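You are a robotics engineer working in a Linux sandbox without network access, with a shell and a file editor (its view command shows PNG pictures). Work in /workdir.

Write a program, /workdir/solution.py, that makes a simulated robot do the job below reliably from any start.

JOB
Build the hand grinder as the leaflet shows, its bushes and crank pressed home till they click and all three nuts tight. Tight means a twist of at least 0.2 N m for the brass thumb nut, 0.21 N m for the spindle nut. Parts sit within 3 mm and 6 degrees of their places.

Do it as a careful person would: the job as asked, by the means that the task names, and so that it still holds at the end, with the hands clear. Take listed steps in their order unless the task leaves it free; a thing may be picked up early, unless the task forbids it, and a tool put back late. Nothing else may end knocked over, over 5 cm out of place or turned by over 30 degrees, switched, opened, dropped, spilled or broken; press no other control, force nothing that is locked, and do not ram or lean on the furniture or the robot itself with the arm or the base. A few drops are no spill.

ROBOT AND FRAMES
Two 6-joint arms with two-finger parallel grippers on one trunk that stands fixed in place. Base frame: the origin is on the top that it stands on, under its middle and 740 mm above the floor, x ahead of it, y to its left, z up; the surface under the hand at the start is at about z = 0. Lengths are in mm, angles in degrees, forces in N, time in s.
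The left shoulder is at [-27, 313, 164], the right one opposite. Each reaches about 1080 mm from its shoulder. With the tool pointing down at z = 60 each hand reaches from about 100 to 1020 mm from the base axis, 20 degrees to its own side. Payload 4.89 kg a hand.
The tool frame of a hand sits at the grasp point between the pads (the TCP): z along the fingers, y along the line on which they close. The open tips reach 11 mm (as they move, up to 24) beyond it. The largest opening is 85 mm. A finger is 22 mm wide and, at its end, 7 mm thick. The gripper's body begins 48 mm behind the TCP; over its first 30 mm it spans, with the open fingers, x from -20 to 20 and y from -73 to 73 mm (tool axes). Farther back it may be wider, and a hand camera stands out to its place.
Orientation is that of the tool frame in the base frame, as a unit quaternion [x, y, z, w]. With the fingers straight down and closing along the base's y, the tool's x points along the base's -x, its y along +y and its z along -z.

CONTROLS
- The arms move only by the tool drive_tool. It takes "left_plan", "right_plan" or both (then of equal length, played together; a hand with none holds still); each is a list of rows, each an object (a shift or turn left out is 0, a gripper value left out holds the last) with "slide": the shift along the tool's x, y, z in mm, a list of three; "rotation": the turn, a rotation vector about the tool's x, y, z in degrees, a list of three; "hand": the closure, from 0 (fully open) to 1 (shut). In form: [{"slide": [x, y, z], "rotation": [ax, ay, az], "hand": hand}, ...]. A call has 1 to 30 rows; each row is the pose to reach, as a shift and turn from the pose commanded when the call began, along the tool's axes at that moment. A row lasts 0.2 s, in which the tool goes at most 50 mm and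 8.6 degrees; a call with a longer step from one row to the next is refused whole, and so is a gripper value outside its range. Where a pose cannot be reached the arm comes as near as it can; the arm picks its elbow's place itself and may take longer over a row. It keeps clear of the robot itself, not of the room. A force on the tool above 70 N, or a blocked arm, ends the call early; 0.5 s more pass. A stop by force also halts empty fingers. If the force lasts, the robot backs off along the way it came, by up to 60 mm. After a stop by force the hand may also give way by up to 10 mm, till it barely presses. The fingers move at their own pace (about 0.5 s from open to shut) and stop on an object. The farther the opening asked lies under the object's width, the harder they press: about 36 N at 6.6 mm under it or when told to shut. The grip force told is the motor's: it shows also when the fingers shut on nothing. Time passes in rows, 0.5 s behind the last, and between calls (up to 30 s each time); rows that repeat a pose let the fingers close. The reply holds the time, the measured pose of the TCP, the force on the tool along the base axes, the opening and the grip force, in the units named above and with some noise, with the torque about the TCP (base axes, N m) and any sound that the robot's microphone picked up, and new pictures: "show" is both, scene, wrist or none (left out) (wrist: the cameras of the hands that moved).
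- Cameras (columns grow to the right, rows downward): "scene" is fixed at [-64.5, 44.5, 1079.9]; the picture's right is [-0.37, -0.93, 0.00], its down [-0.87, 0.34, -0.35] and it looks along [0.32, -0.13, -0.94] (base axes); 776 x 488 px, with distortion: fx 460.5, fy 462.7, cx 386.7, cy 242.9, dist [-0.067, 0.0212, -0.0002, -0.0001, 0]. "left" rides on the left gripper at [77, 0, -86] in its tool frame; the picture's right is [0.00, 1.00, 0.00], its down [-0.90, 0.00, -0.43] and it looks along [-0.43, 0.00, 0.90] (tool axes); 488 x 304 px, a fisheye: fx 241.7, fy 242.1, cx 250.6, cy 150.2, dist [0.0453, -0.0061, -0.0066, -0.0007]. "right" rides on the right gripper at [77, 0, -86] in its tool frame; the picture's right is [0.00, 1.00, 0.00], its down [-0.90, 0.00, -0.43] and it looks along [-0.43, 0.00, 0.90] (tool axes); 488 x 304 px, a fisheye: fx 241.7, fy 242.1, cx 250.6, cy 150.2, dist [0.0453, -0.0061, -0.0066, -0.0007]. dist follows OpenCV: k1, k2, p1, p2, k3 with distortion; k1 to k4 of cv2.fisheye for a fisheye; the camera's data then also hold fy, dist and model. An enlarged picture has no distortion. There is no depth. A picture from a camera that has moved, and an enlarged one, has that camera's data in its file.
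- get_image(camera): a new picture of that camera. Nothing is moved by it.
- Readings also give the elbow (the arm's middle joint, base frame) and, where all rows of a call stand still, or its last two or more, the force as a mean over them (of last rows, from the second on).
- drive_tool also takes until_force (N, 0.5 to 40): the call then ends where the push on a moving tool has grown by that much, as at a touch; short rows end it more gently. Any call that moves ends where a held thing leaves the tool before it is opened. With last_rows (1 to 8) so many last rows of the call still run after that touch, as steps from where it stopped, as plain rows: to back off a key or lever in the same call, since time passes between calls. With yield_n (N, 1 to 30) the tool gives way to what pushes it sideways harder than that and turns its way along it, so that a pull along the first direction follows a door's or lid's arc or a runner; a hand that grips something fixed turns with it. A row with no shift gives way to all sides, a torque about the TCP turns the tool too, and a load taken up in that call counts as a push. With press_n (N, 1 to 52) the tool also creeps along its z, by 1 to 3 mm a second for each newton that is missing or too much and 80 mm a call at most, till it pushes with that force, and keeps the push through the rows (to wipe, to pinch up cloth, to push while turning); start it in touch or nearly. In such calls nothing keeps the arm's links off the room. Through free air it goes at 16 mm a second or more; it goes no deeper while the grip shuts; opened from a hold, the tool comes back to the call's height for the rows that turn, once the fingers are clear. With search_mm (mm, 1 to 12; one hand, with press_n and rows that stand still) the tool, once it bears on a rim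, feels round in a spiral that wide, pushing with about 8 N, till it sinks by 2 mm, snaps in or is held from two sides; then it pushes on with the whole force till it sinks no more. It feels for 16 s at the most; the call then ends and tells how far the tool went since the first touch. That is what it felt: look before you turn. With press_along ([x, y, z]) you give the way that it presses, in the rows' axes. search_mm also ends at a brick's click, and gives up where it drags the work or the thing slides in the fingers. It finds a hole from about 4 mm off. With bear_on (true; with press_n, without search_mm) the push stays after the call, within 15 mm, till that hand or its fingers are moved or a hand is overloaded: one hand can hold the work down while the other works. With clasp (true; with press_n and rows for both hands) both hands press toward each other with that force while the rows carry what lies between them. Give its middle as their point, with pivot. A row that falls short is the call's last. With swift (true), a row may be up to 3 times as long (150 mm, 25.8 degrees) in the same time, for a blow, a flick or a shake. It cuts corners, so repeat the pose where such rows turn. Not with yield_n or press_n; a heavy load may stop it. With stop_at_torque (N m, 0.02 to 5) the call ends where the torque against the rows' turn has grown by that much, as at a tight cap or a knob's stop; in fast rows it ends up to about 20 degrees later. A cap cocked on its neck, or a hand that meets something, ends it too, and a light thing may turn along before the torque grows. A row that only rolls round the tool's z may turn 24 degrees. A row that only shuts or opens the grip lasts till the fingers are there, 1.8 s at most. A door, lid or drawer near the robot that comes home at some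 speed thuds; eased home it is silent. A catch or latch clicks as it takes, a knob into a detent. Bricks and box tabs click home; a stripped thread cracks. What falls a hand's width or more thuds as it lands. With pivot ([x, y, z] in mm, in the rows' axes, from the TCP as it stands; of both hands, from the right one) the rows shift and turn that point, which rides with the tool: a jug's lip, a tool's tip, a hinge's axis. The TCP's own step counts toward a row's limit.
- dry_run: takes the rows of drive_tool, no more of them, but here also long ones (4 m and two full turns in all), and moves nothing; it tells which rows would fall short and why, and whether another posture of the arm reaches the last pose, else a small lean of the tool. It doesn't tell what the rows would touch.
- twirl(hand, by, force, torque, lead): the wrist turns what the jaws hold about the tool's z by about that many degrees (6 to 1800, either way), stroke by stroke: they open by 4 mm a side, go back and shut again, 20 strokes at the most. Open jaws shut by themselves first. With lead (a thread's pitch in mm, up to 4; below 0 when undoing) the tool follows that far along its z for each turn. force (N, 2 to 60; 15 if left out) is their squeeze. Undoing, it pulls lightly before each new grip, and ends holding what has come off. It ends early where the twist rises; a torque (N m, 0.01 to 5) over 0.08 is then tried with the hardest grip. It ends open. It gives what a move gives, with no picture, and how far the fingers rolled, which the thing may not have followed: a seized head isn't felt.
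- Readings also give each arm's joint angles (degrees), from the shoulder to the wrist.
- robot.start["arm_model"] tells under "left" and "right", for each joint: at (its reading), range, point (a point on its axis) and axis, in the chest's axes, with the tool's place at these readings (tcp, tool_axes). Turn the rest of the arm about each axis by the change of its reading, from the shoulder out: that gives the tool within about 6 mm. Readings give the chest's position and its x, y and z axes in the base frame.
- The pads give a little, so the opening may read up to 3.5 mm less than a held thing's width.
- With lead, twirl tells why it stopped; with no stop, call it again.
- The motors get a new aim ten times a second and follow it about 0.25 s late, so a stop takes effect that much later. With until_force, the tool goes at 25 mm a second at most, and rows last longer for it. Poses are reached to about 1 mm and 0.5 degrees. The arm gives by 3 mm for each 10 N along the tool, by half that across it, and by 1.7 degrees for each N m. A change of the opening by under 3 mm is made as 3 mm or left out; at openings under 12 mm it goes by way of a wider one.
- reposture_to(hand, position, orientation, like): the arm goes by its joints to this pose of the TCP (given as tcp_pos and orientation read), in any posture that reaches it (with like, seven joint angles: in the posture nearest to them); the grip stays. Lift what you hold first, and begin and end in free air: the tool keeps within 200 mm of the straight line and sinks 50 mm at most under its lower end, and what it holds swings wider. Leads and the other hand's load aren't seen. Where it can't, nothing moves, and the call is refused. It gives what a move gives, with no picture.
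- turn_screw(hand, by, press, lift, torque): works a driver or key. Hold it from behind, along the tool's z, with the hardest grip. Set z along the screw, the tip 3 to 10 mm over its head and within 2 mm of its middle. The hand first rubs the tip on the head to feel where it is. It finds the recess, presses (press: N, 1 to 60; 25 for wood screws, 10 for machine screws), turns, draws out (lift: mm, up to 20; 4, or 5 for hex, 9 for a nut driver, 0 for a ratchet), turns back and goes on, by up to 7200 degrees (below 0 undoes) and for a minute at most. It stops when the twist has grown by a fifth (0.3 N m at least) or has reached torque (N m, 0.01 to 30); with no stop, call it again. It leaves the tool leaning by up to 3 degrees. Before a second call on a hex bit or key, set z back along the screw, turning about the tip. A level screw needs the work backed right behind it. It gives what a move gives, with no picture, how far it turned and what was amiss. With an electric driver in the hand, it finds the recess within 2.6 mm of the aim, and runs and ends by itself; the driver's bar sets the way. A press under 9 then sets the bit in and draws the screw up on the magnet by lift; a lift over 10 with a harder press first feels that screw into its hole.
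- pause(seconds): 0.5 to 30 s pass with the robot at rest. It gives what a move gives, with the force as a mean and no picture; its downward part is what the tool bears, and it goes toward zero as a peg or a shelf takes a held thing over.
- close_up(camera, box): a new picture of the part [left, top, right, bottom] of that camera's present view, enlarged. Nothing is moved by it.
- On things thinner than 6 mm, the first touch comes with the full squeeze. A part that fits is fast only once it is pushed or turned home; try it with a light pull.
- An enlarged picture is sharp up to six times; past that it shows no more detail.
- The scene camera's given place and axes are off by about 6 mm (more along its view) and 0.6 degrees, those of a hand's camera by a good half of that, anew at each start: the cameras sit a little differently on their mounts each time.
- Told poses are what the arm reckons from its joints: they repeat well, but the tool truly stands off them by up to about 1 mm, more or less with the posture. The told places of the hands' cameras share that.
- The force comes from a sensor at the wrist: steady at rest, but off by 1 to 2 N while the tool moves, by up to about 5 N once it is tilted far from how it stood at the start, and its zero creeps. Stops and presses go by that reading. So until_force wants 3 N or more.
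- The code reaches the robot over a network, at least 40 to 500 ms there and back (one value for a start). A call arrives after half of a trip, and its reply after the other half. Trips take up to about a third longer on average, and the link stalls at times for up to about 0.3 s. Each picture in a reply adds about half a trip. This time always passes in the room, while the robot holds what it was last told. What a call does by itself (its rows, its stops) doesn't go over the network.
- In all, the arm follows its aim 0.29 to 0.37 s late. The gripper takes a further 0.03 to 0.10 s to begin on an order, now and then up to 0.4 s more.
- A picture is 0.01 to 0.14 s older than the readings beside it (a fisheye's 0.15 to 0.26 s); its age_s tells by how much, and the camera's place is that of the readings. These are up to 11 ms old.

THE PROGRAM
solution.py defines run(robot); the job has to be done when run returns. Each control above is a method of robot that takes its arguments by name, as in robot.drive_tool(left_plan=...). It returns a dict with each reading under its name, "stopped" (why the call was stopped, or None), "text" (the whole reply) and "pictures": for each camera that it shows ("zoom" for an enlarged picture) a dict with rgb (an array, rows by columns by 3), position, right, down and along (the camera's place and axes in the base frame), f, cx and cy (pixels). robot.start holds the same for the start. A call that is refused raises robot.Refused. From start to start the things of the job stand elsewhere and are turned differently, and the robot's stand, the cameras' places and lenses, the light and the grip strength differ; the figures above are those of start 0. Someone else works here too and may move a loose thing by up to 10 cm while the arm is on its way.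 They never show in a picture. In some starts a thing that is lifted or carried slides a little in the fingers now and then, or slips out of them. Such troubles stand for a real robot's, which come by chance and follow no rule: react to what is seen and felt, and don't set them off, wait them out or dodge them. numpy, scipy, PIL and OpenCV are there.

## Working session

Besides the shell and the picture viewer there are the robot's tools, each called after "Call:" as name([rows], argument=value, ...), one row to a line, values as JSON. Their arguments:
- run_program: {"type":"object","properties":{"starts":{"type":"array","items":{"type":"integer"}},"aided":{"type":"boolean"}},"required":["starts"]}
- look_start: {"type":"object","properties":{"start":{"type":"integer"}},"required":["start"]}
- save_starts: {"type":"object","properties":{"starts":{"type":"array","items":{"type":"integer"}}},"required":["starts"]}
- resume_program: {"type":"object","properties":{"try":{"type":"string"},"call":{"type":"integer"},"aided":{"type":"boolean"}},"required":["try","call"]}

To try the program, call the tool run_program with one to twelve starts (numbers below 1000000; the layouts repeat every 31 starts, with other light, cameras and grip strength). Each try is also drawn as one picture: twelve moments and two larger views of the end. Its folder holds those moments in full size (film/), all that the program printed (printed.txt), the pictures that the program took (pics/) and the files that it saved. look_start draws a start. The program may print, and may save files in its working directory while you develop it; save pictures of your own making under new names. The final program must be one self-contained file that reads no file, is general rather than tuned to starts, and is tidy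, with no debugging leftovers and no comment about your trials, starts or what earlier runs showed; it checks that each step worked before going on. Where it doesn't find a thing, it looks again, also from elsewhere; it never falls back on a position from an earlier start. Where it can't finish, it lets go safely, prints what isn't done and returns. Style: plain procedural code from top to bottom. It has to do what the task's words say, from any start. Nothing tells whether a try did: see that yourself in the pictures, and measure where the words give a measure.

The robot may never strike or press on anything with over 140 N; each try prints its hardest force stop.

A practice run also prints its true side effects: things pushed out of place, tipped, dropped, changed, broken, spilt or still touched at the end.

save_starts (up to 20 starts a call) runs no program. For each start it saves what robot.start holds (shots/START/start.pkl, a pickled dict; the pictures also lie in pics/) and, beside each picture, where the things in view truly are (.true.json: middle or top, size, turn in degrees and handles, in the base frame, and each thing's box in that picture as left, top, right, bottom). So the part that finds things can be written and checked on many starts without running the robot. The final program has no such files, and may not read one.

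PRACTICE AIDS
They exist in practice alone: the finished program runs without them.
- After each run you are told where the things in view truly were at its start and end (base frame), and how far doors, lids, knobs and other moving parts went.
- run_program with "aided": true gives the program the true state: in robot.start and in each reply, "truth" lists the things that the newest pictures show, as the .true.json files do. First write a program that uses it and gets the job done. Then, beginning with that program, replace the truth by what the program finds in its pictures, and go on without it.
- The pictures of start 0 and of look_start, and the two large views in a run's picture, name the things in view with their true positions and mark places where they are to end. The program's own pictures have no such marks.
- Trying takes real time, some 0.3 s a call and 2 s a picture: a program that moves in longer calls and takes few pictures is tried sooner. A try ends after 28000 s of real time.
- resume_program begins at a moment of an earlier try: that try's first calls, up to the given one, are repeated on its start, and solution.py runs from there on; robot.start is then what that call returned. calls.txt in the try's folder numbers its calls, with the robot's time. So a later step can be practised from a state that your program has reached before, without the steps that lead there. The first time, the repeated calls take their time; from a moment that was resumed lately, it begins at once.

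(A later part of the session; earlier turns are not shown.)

```bash
cd /workdir; ls runs/065_start230 runs/065_start277; tail -n 25 runs/065_start230/calls.txt | cut -c1-420; echo; grep -n "^def " solution.py | tr '\n' ' ' | cut -c1-6000
```

```text
runs/065_start230:
calls.txt
film
film.png
pics
printed.txt
solution.py

runs/065_start277:
calls.txt
film
film.png
pics
printed.txt
solution.py
463 880.5 s drive_tool
464 881.3 s dry_run
465 884.4 s drive_tool
466 884.5 s close_up
467 885.2 s close_up
468 886.6 s drive_tool
469 888.2 s drive_tool
470 889.7 s drive_tool
471 890.9 s drive_tool
472 892.5 s drive_tool
473 892.8 s close_up
474 895.6 s drive_tool
475 895.9 s dry_run
476 897.5 s drive_tool
477 897.8 s close_up
478 900.2 s drive_tool
479 940.1 s twirl
480 980.3 s twirl
481 1020.4 s twirl
482 1043.4 s twirl
483 1044.6 s drive_tool
484 1046.7 s drive_tool
485 1047.5 s dry_run
486 1052.7 s drive_tool
487 1054.0 s drive_tool

22:def frame(position=(0, 0, 0), turn=(0, 0, 0)): 30:def apply(pose, points): 34:def inverse(pose): 41:def turn_of(pose): 45:def size(vector): 49:def wrap(angle, period=360.0): 53:def heading(vector): 57:def raised(pose, height): 65:def bar(half_x, half_y, low, high, colour, x=0.0, y=0.0, corner=0.0, teeth=0, phase=0.0): 70:def rod(radius, low, high, colour, x=0.0, y=0.0): 74:def wheel(teeth, low, high, colour, phase=0.0): 108:def solids(shape): 112:def flat_distance(prism, xy): 119:def distance(shape, points): 130:def outline(prism, step): 151:def tooth_outline(prism): 164:def at_height(xy, z): 168:def skin(shape, step): 181:def hidden(shape, points, eye): 206:def tip_reach(gap): 211:def hand_shape(gap): 235:def foot(hand): 239:def pointing_down(position, yaw, pitch=0.0): 244:def arm_axes(hand, swing): 249:def posture(hand, tool): 262:def tool_of(hand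, stance): 275:def joints(stance): 284:def links(hand, stance): 304:def project(view, points): 309:def on_level(view, pixels, z): 317:def unblocked(points, seen, eye, blockers): 325:def in_sight(view, points, blockers): 332:def edges(view, shape, pose, others=()): 363:def pixels_and_normals(view, points, tangents): 370:def sample(image, pixels): 375:def contrast(view, pixels, normals, reach): 382:def nearest_edges(view, pixels, normals, spread): 395:def support(view, shape, pose, others=()): 405:def slide_to_edges(view, shape, pose, axes, reach, others=()): 423:def fit(views, shape, pose, give, axes=None, others=(), reach=1.3): 474:def hand_skin(gap): 479:def part_skin(name): 483:def bulk(thing): 492:def room_at(points, radii, things): 506:def named(name): 510:def standing(*but): 516:def hand_points(tool, gap, load=None): 521:def lowest(tool, gap, load=None): 525:def arm_balls(hand, tool): 531:def swings_freely(hand, swing): 539:def arm_room(hand, tool, other=None): 563:def take_readings(reply): 574:def rows_to(hand, poses): 584:def drive(robot, hand, rows, **options): 599:def apart(a, b): 605:def line(start, goal, step=40.0): 613:def sweep(hand, start, goal, step): 623:def route(hand, start, goal, gap, load=None): 671:def reachable(robot, hand, poses): 680:def follow(robot, hand, poses, **options): 691:def go_straight(robot, hand, goal, step=40.0, **options): 695:def make_headroom(robot, hand): 710:def travel(robot, hand, goal): 722:def set_gap(robot, hand, gap, rows=2): 726:def ready_hand(robot, hand, gap): 737:def parking(hand, spots): 755:def make_way(robot, hand, spots): 766:def body(hand, tool, other): 772:def look(robot, hand, spot=None, radius=0.0): 791:def viewpoint(spot, far, yaw, slant, above=0.0): 799:def effort(hand, tool): 805:def go_to_one(robot, hand, tools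): 813:def wake(robot): 827:def new_thing(name, pose, shape=None): 831:def neighbours(thing): 838:def read_teeth(views, thing, others): 856:def measure(views, thing, reach, give): 873:def calibrate(robot, hand, thing): 949:def corners(half_x, half_y, corner, low, high): 956:def patches(view, shape, pose): 969:def fill(image, polygon, value, rim=0): 977:def own_body(view): 990:def read_colours(view): 1020:def explain(views, things, least=0.0): 1033:def unexplained(views, things, least=0.0): 1040:def likeness(view, shape, pose, shifts, cell): 1073:def shift_grid(reach, heights, step): 1078:def compare(views, name, pose, reach, heights=(0,), cell=1.2): 1088:def turned_to_fit(views, guess, axes, angles, heights=(0,)): 1100:def resting(name, tilt, spin): 1108:def resting_poses(name): 1118:def blob_areas(name): 1124:def blobs(views, colour): 1136:def floors(spot, *but): 1143:def levels(spot, *but): 1148:def underside(name, pose): 1152:def grounded(name, pose): 1156:def merit(guess): 1161:def recognise(views, area, view, middle, names): 1180:def find_parts(views, names, within, sure=0.4): 1206:def seen_at(view, image, points): 1213:def votes(views, points): 1220:def best_rectangle(evidence, half, yaws): 1234:def find_wall(views): 1249:def find_leaflet(views, middle): 1260:def find_racks(views, middle): 1277:def find_clutter(views, within): 1300:def forget(thing): 1304:def forget_doubles(part): 1312:def known(*but): 1317:def is_calibrated(hand): 1321:def open_bench(points, spread=SPREAD): 1337:def bench_points(middle, radius, step): 1342:def would_see(hand, tool, other, points, far): 1355:def shows(view, points, far=np.inf): 1361:def watch(robot, points, far, views=(), least=1, fixed=None, blockers=()): 1405:def take_stock(views, middle, radius, wanted=()): 1433:def restock(robot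, middle, radius, wanted=()): 1443:def find_bed(views): 1450:def wall_at(x): 1454:def near_a_foot(spot): 1458:def look_at_feet(robot): 1477:def survey(robot, views=()): 1506:def stands_out(view, part): 1517:def settle(views, part, guess, faces, leaning, turn): 1535:def resting_guesses(views, part, middle, heights, faces): 1547:def leaning_guesses(views, name, middle, heights): 1558:def confirm(views, part): 1579:def inspect(robot, part): 1601:def seat_under(part, place, limit): 1609:def fetch(robot, name): 1634:def hold(floor, low, high, width, cost=0.0, x=0.0, turns=(0,)): 1658:def top_of(name): 1662:def upside_down(name): 1666:def grip_pose(floor, width, pitch, beyond=11.0): 1673:def backed(tool, far): 1678:def grips(name, pitch): 1699:def stance_cost(hand, tool, gap, things, other=None): 1707:def ranked(hand, tools, gap, things, back, rise, other=None): 1715:def tilt_of(pose): 1719:def untried(hand, tool, spoilt): 1724:def plan_move(part, seats, rise, spoilt, fall=0.0): 1761:def free_places(part, rest): 1780:def pinches(part): 1799:def plan_drag(part, spoilt): 1816:def plan_relay(part, spoilt): 1849:def can_carry(robot, part, plan): 1861:def take(robot, part, plan): 1887:def let_go(robot, hand, gap, back): 1894:def refit_load(robot, hand, side_views=()): 1918:def locate_bed(robot, hand, spot): 1931:def look_from_side(robot, hand): 1953:def seek_bed(robot): 1967:def check_bed(robot): 1979:def bring(robot, hand, seats, back, rise): 1989:def sink(robot, hand, goal, force): 1997:def set_down(robot, hand, ba
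```

```bash
cd /workdir; tail -n 70 runs/065_start277/calls.txt | cut -c1-260
```

```text
692 1317.6 s drive_tool
693 1319.0 s drive_tool
694 1321.9 s drive_tool
695 1324.7 s drive_tool
696 1327.6 s drive_tool
697 1330.5 s drive_tool
698 1332.4 s drive_tool
699 1334.1 s drive_tool
700 1334.3 s close_up
701 1334.9 s dry_run
702 1338.2 s drive_tool
703 1338.3 s close_up
704 1340.8 s drive_tool
705 1341.1 s dry_run
706 1344.3 s drive_tool
707 1344.6 s close_up
708 1346.9 s drive_tool
709 1348.6 s twirl
710 1350.1 s drive_tool
711 1351.4 s drive_tool
712 1353.5 s drive_tool
713 1355.2 s drive_tool
714 1356.4 s drive_tool
715 1358.1 s drive_tool
716 1358.4 s close_up
717 1360.7 s drive_tool
718 1361.0 s dry_run
719 1362.7 s drive_tool
720 1362.9 s close_up
721 1365.3 s drive_tool
722 1411.5 s twirl
723 1452.9 s twirl
724 1506.5 s twirl
725 1528.0 s twirl
726 1529.5 s drive_tool
727 1531.2 s drive_tool
728 1533.0 s drive_tool
729 1534.8 s drive_tool
730 1536.0 s drive_tool
731 1537.7 s drive_tool
732 1538.0 s close_up
733 1540.7 s drive_tool
734 1541.0 s dry_run
735 1542.7 s drive_tool
736 1542.9 s close_up
737 1545.4 s drive_tool
738 1547.5 s twirl
739 1548.9 s drive_tool
740 1550.2 s drive_tool
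741 1552.3 s drive_tool
742 1553.9 s drive_tool
743 1555.2 s drive_tool
744 1556.9 s drive_tool
745 1557.1 s close_up
746 1559.8 s drive_tool
747 1560.2 s dry_run
748 1561.8 s drive_tool
749 1562.0 s close_up
750 1564.4 s drive_tool
751 1566.3 s twirl
752 1567.8 s drive_tool
753 1569.1 s drive_tool
754 1570.9 s drive_tool
755 1572.6 s drive_tool
756 1573.9 s drive_tool
757 1575.6 s drive_tool
758 1575.8 s close_up
759 1576.4 s close_up
760 1577.2 s dry_run
761 1581.1 s drive_tool
```

View /workdir/runs/065_start277/film.png

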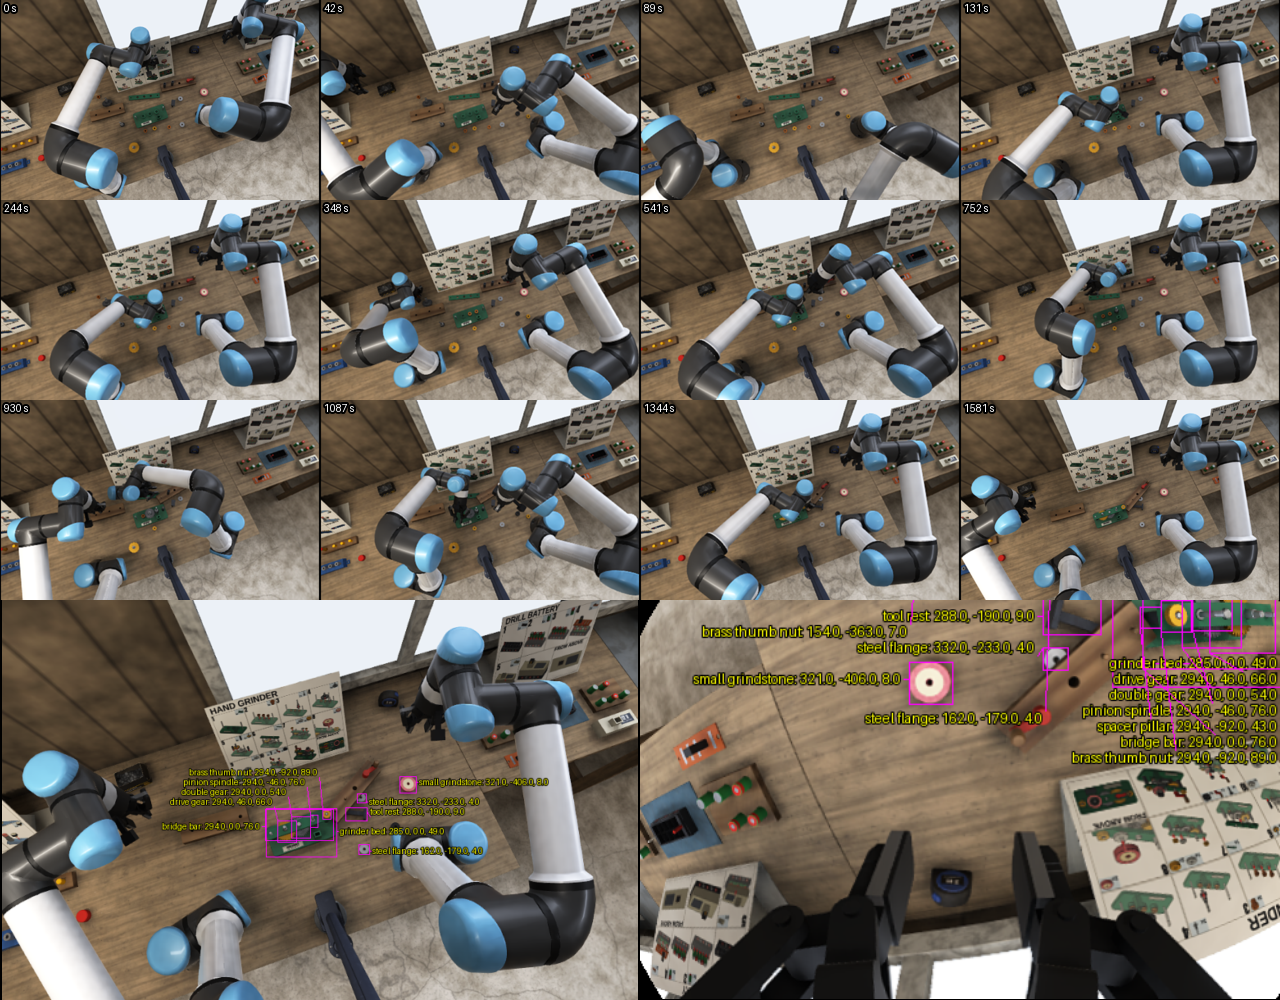

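```bash
cd /workdir; sed -n 1979,2437p solution.py
```

```text
def bring(robot, hand, seats, back, rise):
    """Carries the load to above one of the seats; gives that seat's number, or None."""
    arm = ARMS[hand]
    tools = [seat @ inverse(arm["load"][1]) for seat in seats]
    for _, k in islice(ranked(hand, tools, arm["gap"] + 6, standing(), back, rise), 5):
        if travel(robot, hand, raised(tools[k], rise)):
            return k
    return None


def sink(robot, hand, goal, force):
    """Lowers the load toward the goal till it bears on something; gives how much of the way is left."""
    arm = ARMS[hand]
    go_straight(robot, hand, raised(goal, min(arm["aim"][2, 3] - goal[2, 3], 12)), 4.5, until_force=force) \
        or go_straight(robot, hand, raised(goal, -2.5), 3, until_force=force)
    return arm["tool"][2, 3] - goal[2, 3]


def set_down(robot, hand, back, places):
    """Puts the load down on the first of these places that can be reached, and lets go of it."""
    arm = ARMS[hand]

    def feasible(place):
        return raised(place, max(4 - lowest(place @ inverse(arm["load"][1]), arm["gap"]), 0))

    k = bring(robot, hand, [feasible(place) for place in places], back, 30)
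    if k is None:
        return False
    refit_load(robot, hand)
    goal = feasible(places[k]) @ inverse(arm["load"][1])
    go_straight(robot, hand, raised(goal, 12), 15)
    sink(robot, hand, goal, 4)
    let_go(robot, hand, arm["gap"] + 12, back)
    return True


def insert(robot, hand, place, back):
    """Lowers the load into its place on the bed and eases it in; gives the seat, or None if it isn't in."""
    arm, bed = ARMS[hand], named("bed")[0]
    part = arm["load"][0]
    depth, rest, wiggle, turns = SEATS[part["name"]]
    depth = min(depth, 131 - place[2])
    seats = [frame(place, (0, 0, turn)) for turn in turns]
    for attempt in range(4):
        k = bring(robot, hand, [bed["pose"] @ seat for seat in seats], back, depth + 12)
        if k is None:
            return None
        if not locate_bed(robot, hand, apply(bed["pose"], place)):
            seek_bed(robot)
            continue
        held = arm["load"][1]
        if attempt or tilt_of(arm["tool"]) < 150 or not refit_load(robot, hand) or max(apart(held, arm["load"][1])) > 5:
            arm["load"], part["pose"] = (part, held), arm["tool"] @ held
            if not refit_load(robot, hand, look_from_side(robot, hand)):
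                continue
        goal = bed["pose"] @ seats[k] @ inverse(arm["load"][1])
        if arm_room(hand, goal) < 0 or hand_points(goal, arm["gap"])[:, 2].min() < 1:
            continue
        go_straight(robot, hand, raised(goal, max(depth + 4, arm["aim"][2, 3] - goal[2, 3] - 8)), 15)
        left = sink(robot, hand, goal, 4 if "nut" in part["name"] else 8)
        if attempt and left > depth - 1:
            drive(robot, hand, [{}] * 3, press_n=8, search_mm=4, press_along=(-arm["aim"][2, :3]).tolist())
            goal[:2, 3] = arm["aim"][:2, 3]
            left = sink(robot, hand, goal, 4)
        for push in (4, 6, 8, 10):
            if left < rest + 1.2 or left > depth - 1:
                break
            axis = apply(bed["pose"], place)
            poses = [frame(axis, (0, 0, wiggle * share * push / 4)) @ frame(-axis) @ arm["aim"]
                     for share in (0.35, 0.7, 0.35, 0, -0.35, -0.7, -0.35, 0, 0, 0)]
            drive(robot, hand, rows_to(hand, poses), press_n=push, press_along=(-arm["aim"][2, :3]).tolist())
            left = arm["tool"][2, 3] - goal[2, 3]
        threadless = "nut" in part["name"] and left < 2
        if left < min(rest + 2, depth - 1) and not threadless:
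            return seats[k]
        go_straight(robot, hand, raised(goal, depth + 12), 8)
        if threadless:
            arm["load"] = part, arm["load"][1] @ upside_down(part["name"])
            part["pose"] = arm["tool"] @ arm["load"][1]
            return None
    return None


def height_over(robot, hand, part, seat):
    """How far above its seat a part stands in the hand's view; infinite if it isn't there, nan if the bed isn't."""
    bed, before = named("bed")[0], part["pose"]
    view = locate_bed(robot, hand, apply(bed["pose"] @ seat, top_of(part["name"]) / 2 * UP))
    if not view:
        return np.nan
    place, fits = bed["pose"] @ seat, []
    for rise in (1, 8, 15):
        part["pose"] = slide_to_edges(view, part["shape"], raised(place, rise), [UP, 0 * UP], 4, neighbours(part))
        give = (0.3, 0.3, 2, 0.5, 0.5, 0.01 if part["name"] in ROUND else 3)
        fits.append((measure([view], part, 0, give), part["pose"]))
    agreed, pose = max(fits, key=lambda fitted: fitted[0])
    part["pose"] = pose if agreed > 0.45 else before
    return pose[2, 3] - place[2, 3] if agreed > 0.45 else np.inf


def sits(robot, hand, part, seat, limit, views=1):
    """Whether so many views, from up to three sides, show a part no higher than the limit above its seat."""
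    heights = np.zeros(0)
    for turn in (70, 140, 70, 140, None):
        heights = np.append(heights, height_over(robot, hand, part, seat))
        if (heights < limit).sum() == views:
            return True
        if len(heights) == 2 and np.isnan(heights).all():
            seek_bed(robot)
            make_way(robot, hand, [named("bed")[0]["pose"][:3, 3]])
        spot = apply(named("bed")[0]["pose"] @ seat, top_of(part["name"]) / 2 * UP)
        yaw = heading(-ARMS[hand]["aim"][:2, 0])
        if turn is None or (~np.isnan(heights)).sum() == 3 or not go_to_one(robot, hand, [
                viewpoint(spot, far, yaw + side * more, slant, 14)
                for slant, far, more, side in product((40, 25), (200, 260), (turn, 105), (1, -1))]):
            return False


def stand_over(robot, tools, gap, things, back):
    """Brings a hand, opened so far, to behind the best of these poses; gives the hand and the pose."""
    spots = [tools[0][:3, 3]]
    options = [(cost + effort(hand, tools[k]) / 2, hand, tools[k]) for hand in SIDE if is_calibrated(hand)
               for cost, k in islice(ranked(hand, tools, gap, things, back, back, parking(OTHER[hand], spots)[0]), 8)]
    for _, hand, tool in sorted(options, key=lambda option: option[0])[:8]:
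        make_way(robot, hand, spots)
        ready_hand(robot, hand, gap)
        if travel(robot, hand, backed(tool, back)):
            return hand, tool
    raise Trouble("no hand gets to its place")


def press_home(robot, part, seat):
    """Presses a bush or the crank into its seat with the shut fingers; tells whether it clicked home."""
    for force in (35, 45):
        place = named("bed")[0]["pose"] @ seat
        tools = [pointing_down(place[:3, 3] + (22 + tip_reach(0)) * UP, yaw) for yaw in ANY]
        hand, tool = stand_over(robot, tools, 0, standing(part), max(part["pose"][2, 3] - place[2, 3], 0) + 8)
        reply = drive(robot, hand, [{}] * 12, press_n=force)
        high = ARMS[hand]["tool"][2, 3] - tool[2, 3]
        go_straight(robot, hand, raised(tool, 40))
        if abs(high) < (2.5 if "heard" in reply["text"] else 0.9 if force > 40 else 0):
            return True
    return False


def twirl_down(robot, hand, lowest_tool, squeeze):
    """Spins the nut between the fingers till it resists or sinks no more; tells whether the hand kept its axis."""
    arm, start = ARMS[hand], ARMS[hand]["tool"]
    for _ in range(8):
        before = arm["tool"][2, 3]
        turn = float(np.clip((before - lowest_tool) * 360 / LEAD, 180, 600))
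        told = take_readings(robot.twirl(hand=hand, by=turn, force=squeeze, torque=TIGHT, lead=LEAD))["text"]
        arm["aim"] = arm["tool"]
        if size((arm["tool"] - start)[:2, 3]) > 3:
            return False
        if "stopped" in told or before - arm["tool"][2, 3] < 0.3 or arm["tool"][2, 3] < lowest_tool + 0.3:
            break
    return True


def between_arms(hand, tool, other):
    """The least distance between the links of an arm and the links and the hand of the other."""
    mine, others = links(hand, posture(hand, tool)), links(OTHER[hand], posture(OTHER[hand], other))
    others = np.vstack([others, np.c_[hand_points(other, 60)[::12], np.zeros(len(hand_skin(60)[::12]))]])
    return (cdist(mine[:, :3], others[:, :3]) - mine[:, 3:] - others[:, 3]).min()


def stone_holds(nut, gap, step):
    """Ways for a hand to turn the nut while the other grips the stone from the side: hand and both poses."""
    stone, things, options = named("bed")[0]["pose"] @ frame(dict(STEPS)["stone"]), standing(), []
    strokes = [frame(turn=(0, 0, turn)) for turn in np.linspace(0, STROKE, 4)]
    for hand in filter(is_calibrated, SIDE):
        holder, away, holds = OTHER[hand], parking(OTHER[hand], [stone[:3, 3]])[0], []
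        tools = [tool for tool in (nut @ frame(turn=(0, 0, yaw)) for yaw in ANY)
                 if min(arm_room(hand, pose, away) for pose in (tool, tool @ strokes[-1], backed(tool, 130))) > 0]
        for yaw, pitch in product(range(0, 360, step), (-76, -69, -62, -55, 76, 90)) if tools else ():
            side = stone @ frame(turn=(0, 0, yaw)) @ grip_pose(6, 56, pitch, 7.5)
            free = min(arm_room(holder, backed(side, far), backed(nut, 200)) for far in (0, 70))
            if free > 0:
                room = min(room_at(hand_points(backed(side, far), 68), 0, things) for far in (0, 20, 40, 70))
                holds += [(150 / (room + 1) + 150 / (free + 8), side)] if room > 1.5 else []
        for cost, side in sorted(holds, key=lambda option: option[0])[:20]:
            pairs = []
            for tool in tools:
                free = min(between_arms(hand, tool, side), between_arms(holder, side, tool), AMPLE + 10) - 10
                if free > 0 and min(arm_room(holder, backed(side, 70), backed(tool, 130)),
                                    arm_room(hand, backed(tool, 130), backed(side, 70))) > 0:
                    swept = [new_thing("hand", tool @ stroke, hand_shape(gap) + WRIST_SHAPE) for stroke in strokes]
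                    room = room_at(hand_points(side, 62), 0, swept)
                    pairs += [(cost + 150 / room + 150 / (free + 8), hand, tool, side)] if room > 3 else []
            options += sorted(pairs, key=lambda option: option[0])[:1]
    return [option[1:] for option in sorted(options, key=lambda option: option[0])]


def hold_stone(robot, hand, tool, side):
    """Brings a hand to above the nut and lets the other grip the stone; tells whether it holds it."""
    holder = OTHER[hand]
    make_way(robot, hand, [tool[:3, 3]])
    ready_hand(robot, holder, 68)
    if not (travel(robot, hand, backed(tool, 130)) and travel(robot, holder, backed(side, 70))
            and reachable(robot, holder, line(ARMS[holder]["aim"], side, 10))):
        return False
    go_straight(robot, holder, backed(side, 50))
    if not go_straight(robot, holder, side, 5, until_force=8):
        set_gap(robot, holder, 0, 4)
        if abs(ARMS[holder]["gap"] - 55) < 4 and reachable(robot, hand, line(ARMS[hand]["aim"], tool, 10)):
            return True
    let_go(robot, holder, 68, 70)
    return False


def wrench(robot, hand, tool, width, lowest_tool):
    """Turns the nut in short strokes and feels the twist along each; tells whether it is tight."""
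    arm, firm = ARMS[hand], 0
    set_gap(robot, hand, width + 8)
    if go_straight(robot, hand, tool, 5, until_force=8):
        return False
    for _ in range(30 + int(max(tool[2, 3] - lowest_tool, 0) * 360 / STROKE / LEAD)):
        idle, steps = arm["twist"], 1 if arm["tool"][2, 3] > lowest_tool + 3 else 5
        set_gap(robot, hand, 0, 4)
        held = -5 < arm["gap"] - width < 2.5
        for _ in range(steps * held):
            turns = np.linspace(0, STROKE / steps, 6 // steps + 1)[1:].tolist()
            drive(robot, hand, [{"rotation": [0, 0, turn]} for turn in turns + turns[-1:] * 2])
            firm += (arm["twist"] - idle > FIRM) + 6 * (arm["twist"] - idle > TIGHT)
            if firm >= 6:
                break
        set_gap(robot, hand, width + 8, 3)
        if firm >= 6 or not held:
            return held
        down = STROKE * LEAD / 360 * bool(arm["tool"][2, 3] > lowest_tool)
        turns = np.linspace(0, -STROKE, 5)[1:].tolist()
        drive(robot, hand, [{"rotation": [0, 0, turn], "slide": [0, 0, down]} for turn in turns + turns[-1:] * 2])
    return firm >= 3


def tighten_held(robot, part, seat, grip, width):
    """Tightens the nut on the spindle, which turns along unless its stone is held; gives the hand that did it."""
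    place = named("bed")[0]["pose"] @ seat
    nut = raised(place, max(part["pose"][2, 3] - place[2, 3], 0)) @ grip
    for hand, tool, side in (option for step in (10, 3) for option in stone_holds(nut, width + 8, step)[:5]):
        ready_hand(robot, hand, width + 8)
        if hold_stone(robot, hand, tool, side):
            go_straight(robot, hand, backed(tool, 24), 15)
            tight = wrench(robot, hand, tool, width, (place @ grip)[2, 3])
            go_straight(robot, hand, backed(tool, 130), 15)
            let_go(robot, OTHER[hand], 68, 70)
            make_way(robot, hand, [place[:3, 3]])
            if tight:
                return hand
    raise Trouble("the spindle nut can't be tightened")


def tighten(robot, part, seat):
    """Screws a nut down; tells whether it is tight in its place."""
    width, bed = HOLDS[part["name"]][0]["width"], named("bed")[0]
    grip, on_spindle = grip_pose(8, width, 0), part["name"] == "spindle nut"
    lowest_tool = (seat @ grip)[2, 3] - 0.5
    for squeeze in (15, 22, 29, 36):
        place = raised(bed["pose"] @ seat, max(part["pose"][2, 3] - seat[2, 3], 0))
        tools = [place @ frame(turn=(0, 0, yaw)) @ grip for yaw in ANY]
        hand, tool = stand_over(robot, tools, width + 8, standing(part), 24)
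        if height_over(robot, hand, part, seat) < np.inf:
            tool = frame(part["pose"][:3, 3] - place[:3, 3]) @ tool
        go_straight(robot, hand, tool, 5, until_force=8)
        tight = twirl_down(robot, hand, lowest_tool, squeeze) and not on_spindle
        tight = tight and wrench(robot, hand, frame((ARMS[hand]["tool"] - tool)[:3, 3]) @ tool, width, lowest_tool)
        let_go(robot, hand, max(width + 8, ARMS[hand]["gap"]), 40)
        if on_spindle and sits(robot, hand, part, seat, 12):
            hand, tight = tighten_held(robot, part, seat, grip, width), True
        if sits(robot, hand, part, seat, 2.5 if tight else 12) == tight:
            return tight
    if sits(robot, hand, part, seat, 4):
        raise Trouble(f"the {part['name']} doesn't get tight")
    return False


def build_in(part, seat):
    """Makes a part one with the bed."""
    bed = named("bed")[0]
    for prism in part["shape"]:
        ends = np.sort(apply(seat, [(*prism["at"], prism["low"]), (*prism["at"], prism["high"])])[:, 2])
        bed["shape"].append({**prism, "at": apply(seat, (*prism["at"], 0))[:2], "low": ends[0], "high": ends[1],
                             "phase": prism["phase"] + heading(seat[:2, 0])})
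    bed.pop("ball", None)
    forget(part)


def recover(robot, hand, seats, gap):
    """Looks for the part that has slipped out of a hand; gives its seat if it has fallen into that."""
    arm, bed = ARMS[hand], named("bed")[0]
    part, arm["load"] = arm["load"][0], None
    print(f"The {part['name']} has slipped out of the fingers.")
    set_gap(robot, hand, gap)
    go_straight(robot, hand, backed(arm["aim"], 50), 15)
    for seat in sorted(seats, key=lambda seat: sum(apart(bed["pose"] @ seat, part["pose"])))[:1]:
        above = size((bed["pose"] @ seat - part["pose"])[:2, 3]) < 12
        if above and sits(robot, hand, part, seat, SEATS[part["name"]][1] + 2.8, views=2):
            return seat
    forget(part)
    go_straight(robot, hand, raised(arm["aim"], max(140 - lowest(arm["aim"], 0), 0)))
    set_gap(robot, hand, 85)
    for radius in (130, 320, 900):
        if any(found["name"] == part["name"] for found in restock(robot, bulk(part)[0], radius, [part["name"]])):
            break
    return None


def move_neighbour(robot, part):
    """Takes away the nearest of the loose parts that may keep the fingers from this one."""
    points = apply(part["pose"], part_skin(part["name"]))
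    near = [(room_at(points, 25, [other]), other) for other in standing(part) if other["name"] in SEATS]
    room, other = min(near, key=lambda pair: pair[0], default=(AMPLE, None))
    other = room < AMPLE and inspect(robot, other)
    if other:
        put_in(robot, other, None, [])


def put_in(robot, part, place, spoilt):
    """Takes a part to its place, if any, or else to a better spot on the bench; gives the seat that it is in."""
    name, bed = part["name"], named("bed")[0]
    depth, rest, _, turns = SEATS[name]
    seats = [frame(place, (0, 0, turn)) for turn in turns if place]
    forget_doubles(part)
    direct = place and plan_move(part, [bed["pose"] @ seat for seat in seats], min(depth, 131 - place[2]) + 12, spoilt)
    plan = direct or plan_relay(part, spoilt)
    if plan is None:
        spoilt[:] = [(hand, tool, far / 2) for hand, tool, far in spoilt if far > 10]
        if place:
            move_neighbour(robot, part)
        restock(robot, bulk(part)[0], 130)
        return None
    hand, back, source = plan["hand"], plan["back"], plan["pose"] @ plan["grip"]
    spoilt.append((hand, source, 20))
    try:
        if not take(robot, part, plan):
            return None
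        go_straight(robot, hand, frame(plan["lift"]) @ ARMS[hand]["aim"], 8)
        seat = insert(robot, hand, place, back) if direct else None
        if seat is not None:
            let_go(robot, hand, plan["width"] + 7, back + 10)
            return seat if sits(robot, hand, part, seat, rest + 2.8) else None
        places = free_places(part, resting(name, 180 * (part["pose"][2, 2] < -0.5), 0)) if direct else plan["seats"]
        if not set_down(robot, hand, back, places) and not set_down(robot, hand, back, [plan["pose"]]):
            if apart(ARMS[hand]["aim"], source)[0] > 70:
                raise Trouble(f"the {name} can't be put down")
            sink(robot, hand, source, 4)
            let_go(robot, hand, plan["gap"], back)
        return None
    except Slipped:
        spoilt.pop()
        return recover(robot, hand, seats, plan["width"] + 7)


def mount(robot, name, place):
    """Does one step: fetches a part, puts it in its place, makes it fast and checks it."""
    spoilt, rest = [], SEATS[name][1]
    for attempt in range(20):
        part = fetch(robot, name)
        seat = seat_under(part, place, 3 + rest * (attempt % 2)) if rest else None
        if seat is None:
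            seat = put_in(robot, part, place, spoilt)
        if seat is not None and (not rest or (tighten if "nut" in name else press_home)(robot, part, seat)):
            build_in(part, seat)
            return
        print(f"The {name} isn't in its place yet.")
        check_bed(robot)
    raise Trouble(f"the {name} doesn't go into its place")


# ------------------------------------------------------------------ making room for the shoulders


def shoulder_room(points):
    """How far points keep from the rings that the housings of the shoulders sweep."""
    out = np.array([np.linalg.norm((points - foot(hand))[:, :2], axis=1) for hand in SIDE])
    return np.hypot(out - HOUSING_ASIDE, points[:, 2] - SHOULDER).min() - HOUSING


def in_the_way():
    """The loose parts that keep an arm from swinging."""
    return [part for part in standing() if part["name"] in SEATS
            and shoulder_room(apply(part["pose"], part_skin(part["name"]))) < 0]


def clear_shoulders(robot):
    """Moves the loose parts that keep an arm from swinging to free spots; tells whether there were any."""
    spoilt, count = [], len(in_the_way())
    for attempt in range(3 * count):
        parts = in_the_way()
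        part = parts and inspect(robot, parts[attempt % len(parts)])
        if any(part is other for other in in_the_way()):
            put_in(robot, part, None, spoilt)
    return count > 0


def shift_bed(robot):
    """Slides the bed a little by its socket if the grinder would keep an arm from swinging; tells whether it did."""
    bed = named("bed")[0]
    grinder = np.vstack([apply(raised(frame(place, (0, 0, SEATS[name][3][0])), SEATS[name][1]), part_skin(name)[::3])
                         for name, place in STEPS if place[2] > 70])

    def room(move):
        beside = room_at(apply(bed["pose"] @ move, part_skin("bed")[::3]), 0, standing(bed) + [MAST, FEET])
        return min(shoulder_room(apply(bed["pose"] @ move, grinder)), beside - 3)

    if shoulder_room(apply(bed["pose"], grinder)) > 3:
        return False
    move = max((frame(shift, (0, 0, turn)) for shift in shift_grid(42, (0,), 7) for turn in (-20, 0, 20)),
               key=lambda move: room(move) - sum(apart(move, np.eye(4))) / 20)
    tools = [bed["pose"] @ frame((46, -44, 0), (0, 0, turn)) @ grip_pose(38, 22, pitch)
             for turn, pitch in product(range(0, 360, 90), (0, 25, -25))]
    hand, tool = stand_over(robot, tools, 36, standing(), 45)
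    grip = inverse(bed["pose"]) @ tool
    if locate_bed(robot, hand, bed["pose"][:3, 3]):
        go_straight(robot, hand, backed(bed["pose"] @ grip, 32))
        if not go_straight(robot, hand, bed["pose"] @ grip, 5, until_force=8):
            set_gap(robot, hand, 0, 4)
            go_straight(robot, hand, raised(bed["pose"] @ move @ grip, 2), 4, until_force=38)
            moved = ARMS[hand]["tool"] @ inverse(grip)
            bed["pose"] = frame(moved[:3, 3] * (1, 1, 0), (0, 0, heading(moved[:2, 0])))
        let_go(robot, hand, 36, 45)
    return True


def clear_hands(robot):
    """Puts down what a hand still holds and parks both arms."""
    for hand, arm in ARMS.items():
        try:
            if arm["load"]:
                part = arm["load"][0]
                if not set_down(robot, hand, 40, free_places(part, resting(part["name"], 0, 0))):
                    sink(robot, hand, raised(arm["aim"], -lowest(arm["aim"], arm["gap"], arm["load"])), 4)
                    let_go(robot, hand, arm["gap"] + 12, 40)
            elif arm["grip"] > 10 and arm["gap"] > 3:
                let_go(robot, hand, arm["gap"] + 12, 70)
        except Slipped:
            arm["load"] = None
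    for hand in SIDE:
        make_way(robot, hand, [bed["pose"][:3, 3] for bed in named("bed")] or [np.array([300.0, 0, 0])])


def run(robot):
    wake(robot)
    TO_DO[:] = STEPS
    try:
        survey(robot, look_at_feet(robot))
        if shift_bed(robot) | clear_shoulders(robot):
            survey(robot)
        while TO_DO:
            clear_shoulders(robot)
            mount(robot, *TO_DO[0])
            TO_DO.pop(0)
        print("The grinder is built.")
    except Exception as trouble:
        print(f"Stopped: {trouble}. Not done: {', '.join(name for name, _ in TO_DO)}.")
    try:
        clear_hands(robot)
    except robot.Refused as refusal:
        print(f"The hands aren't clear: {refusal}")
```

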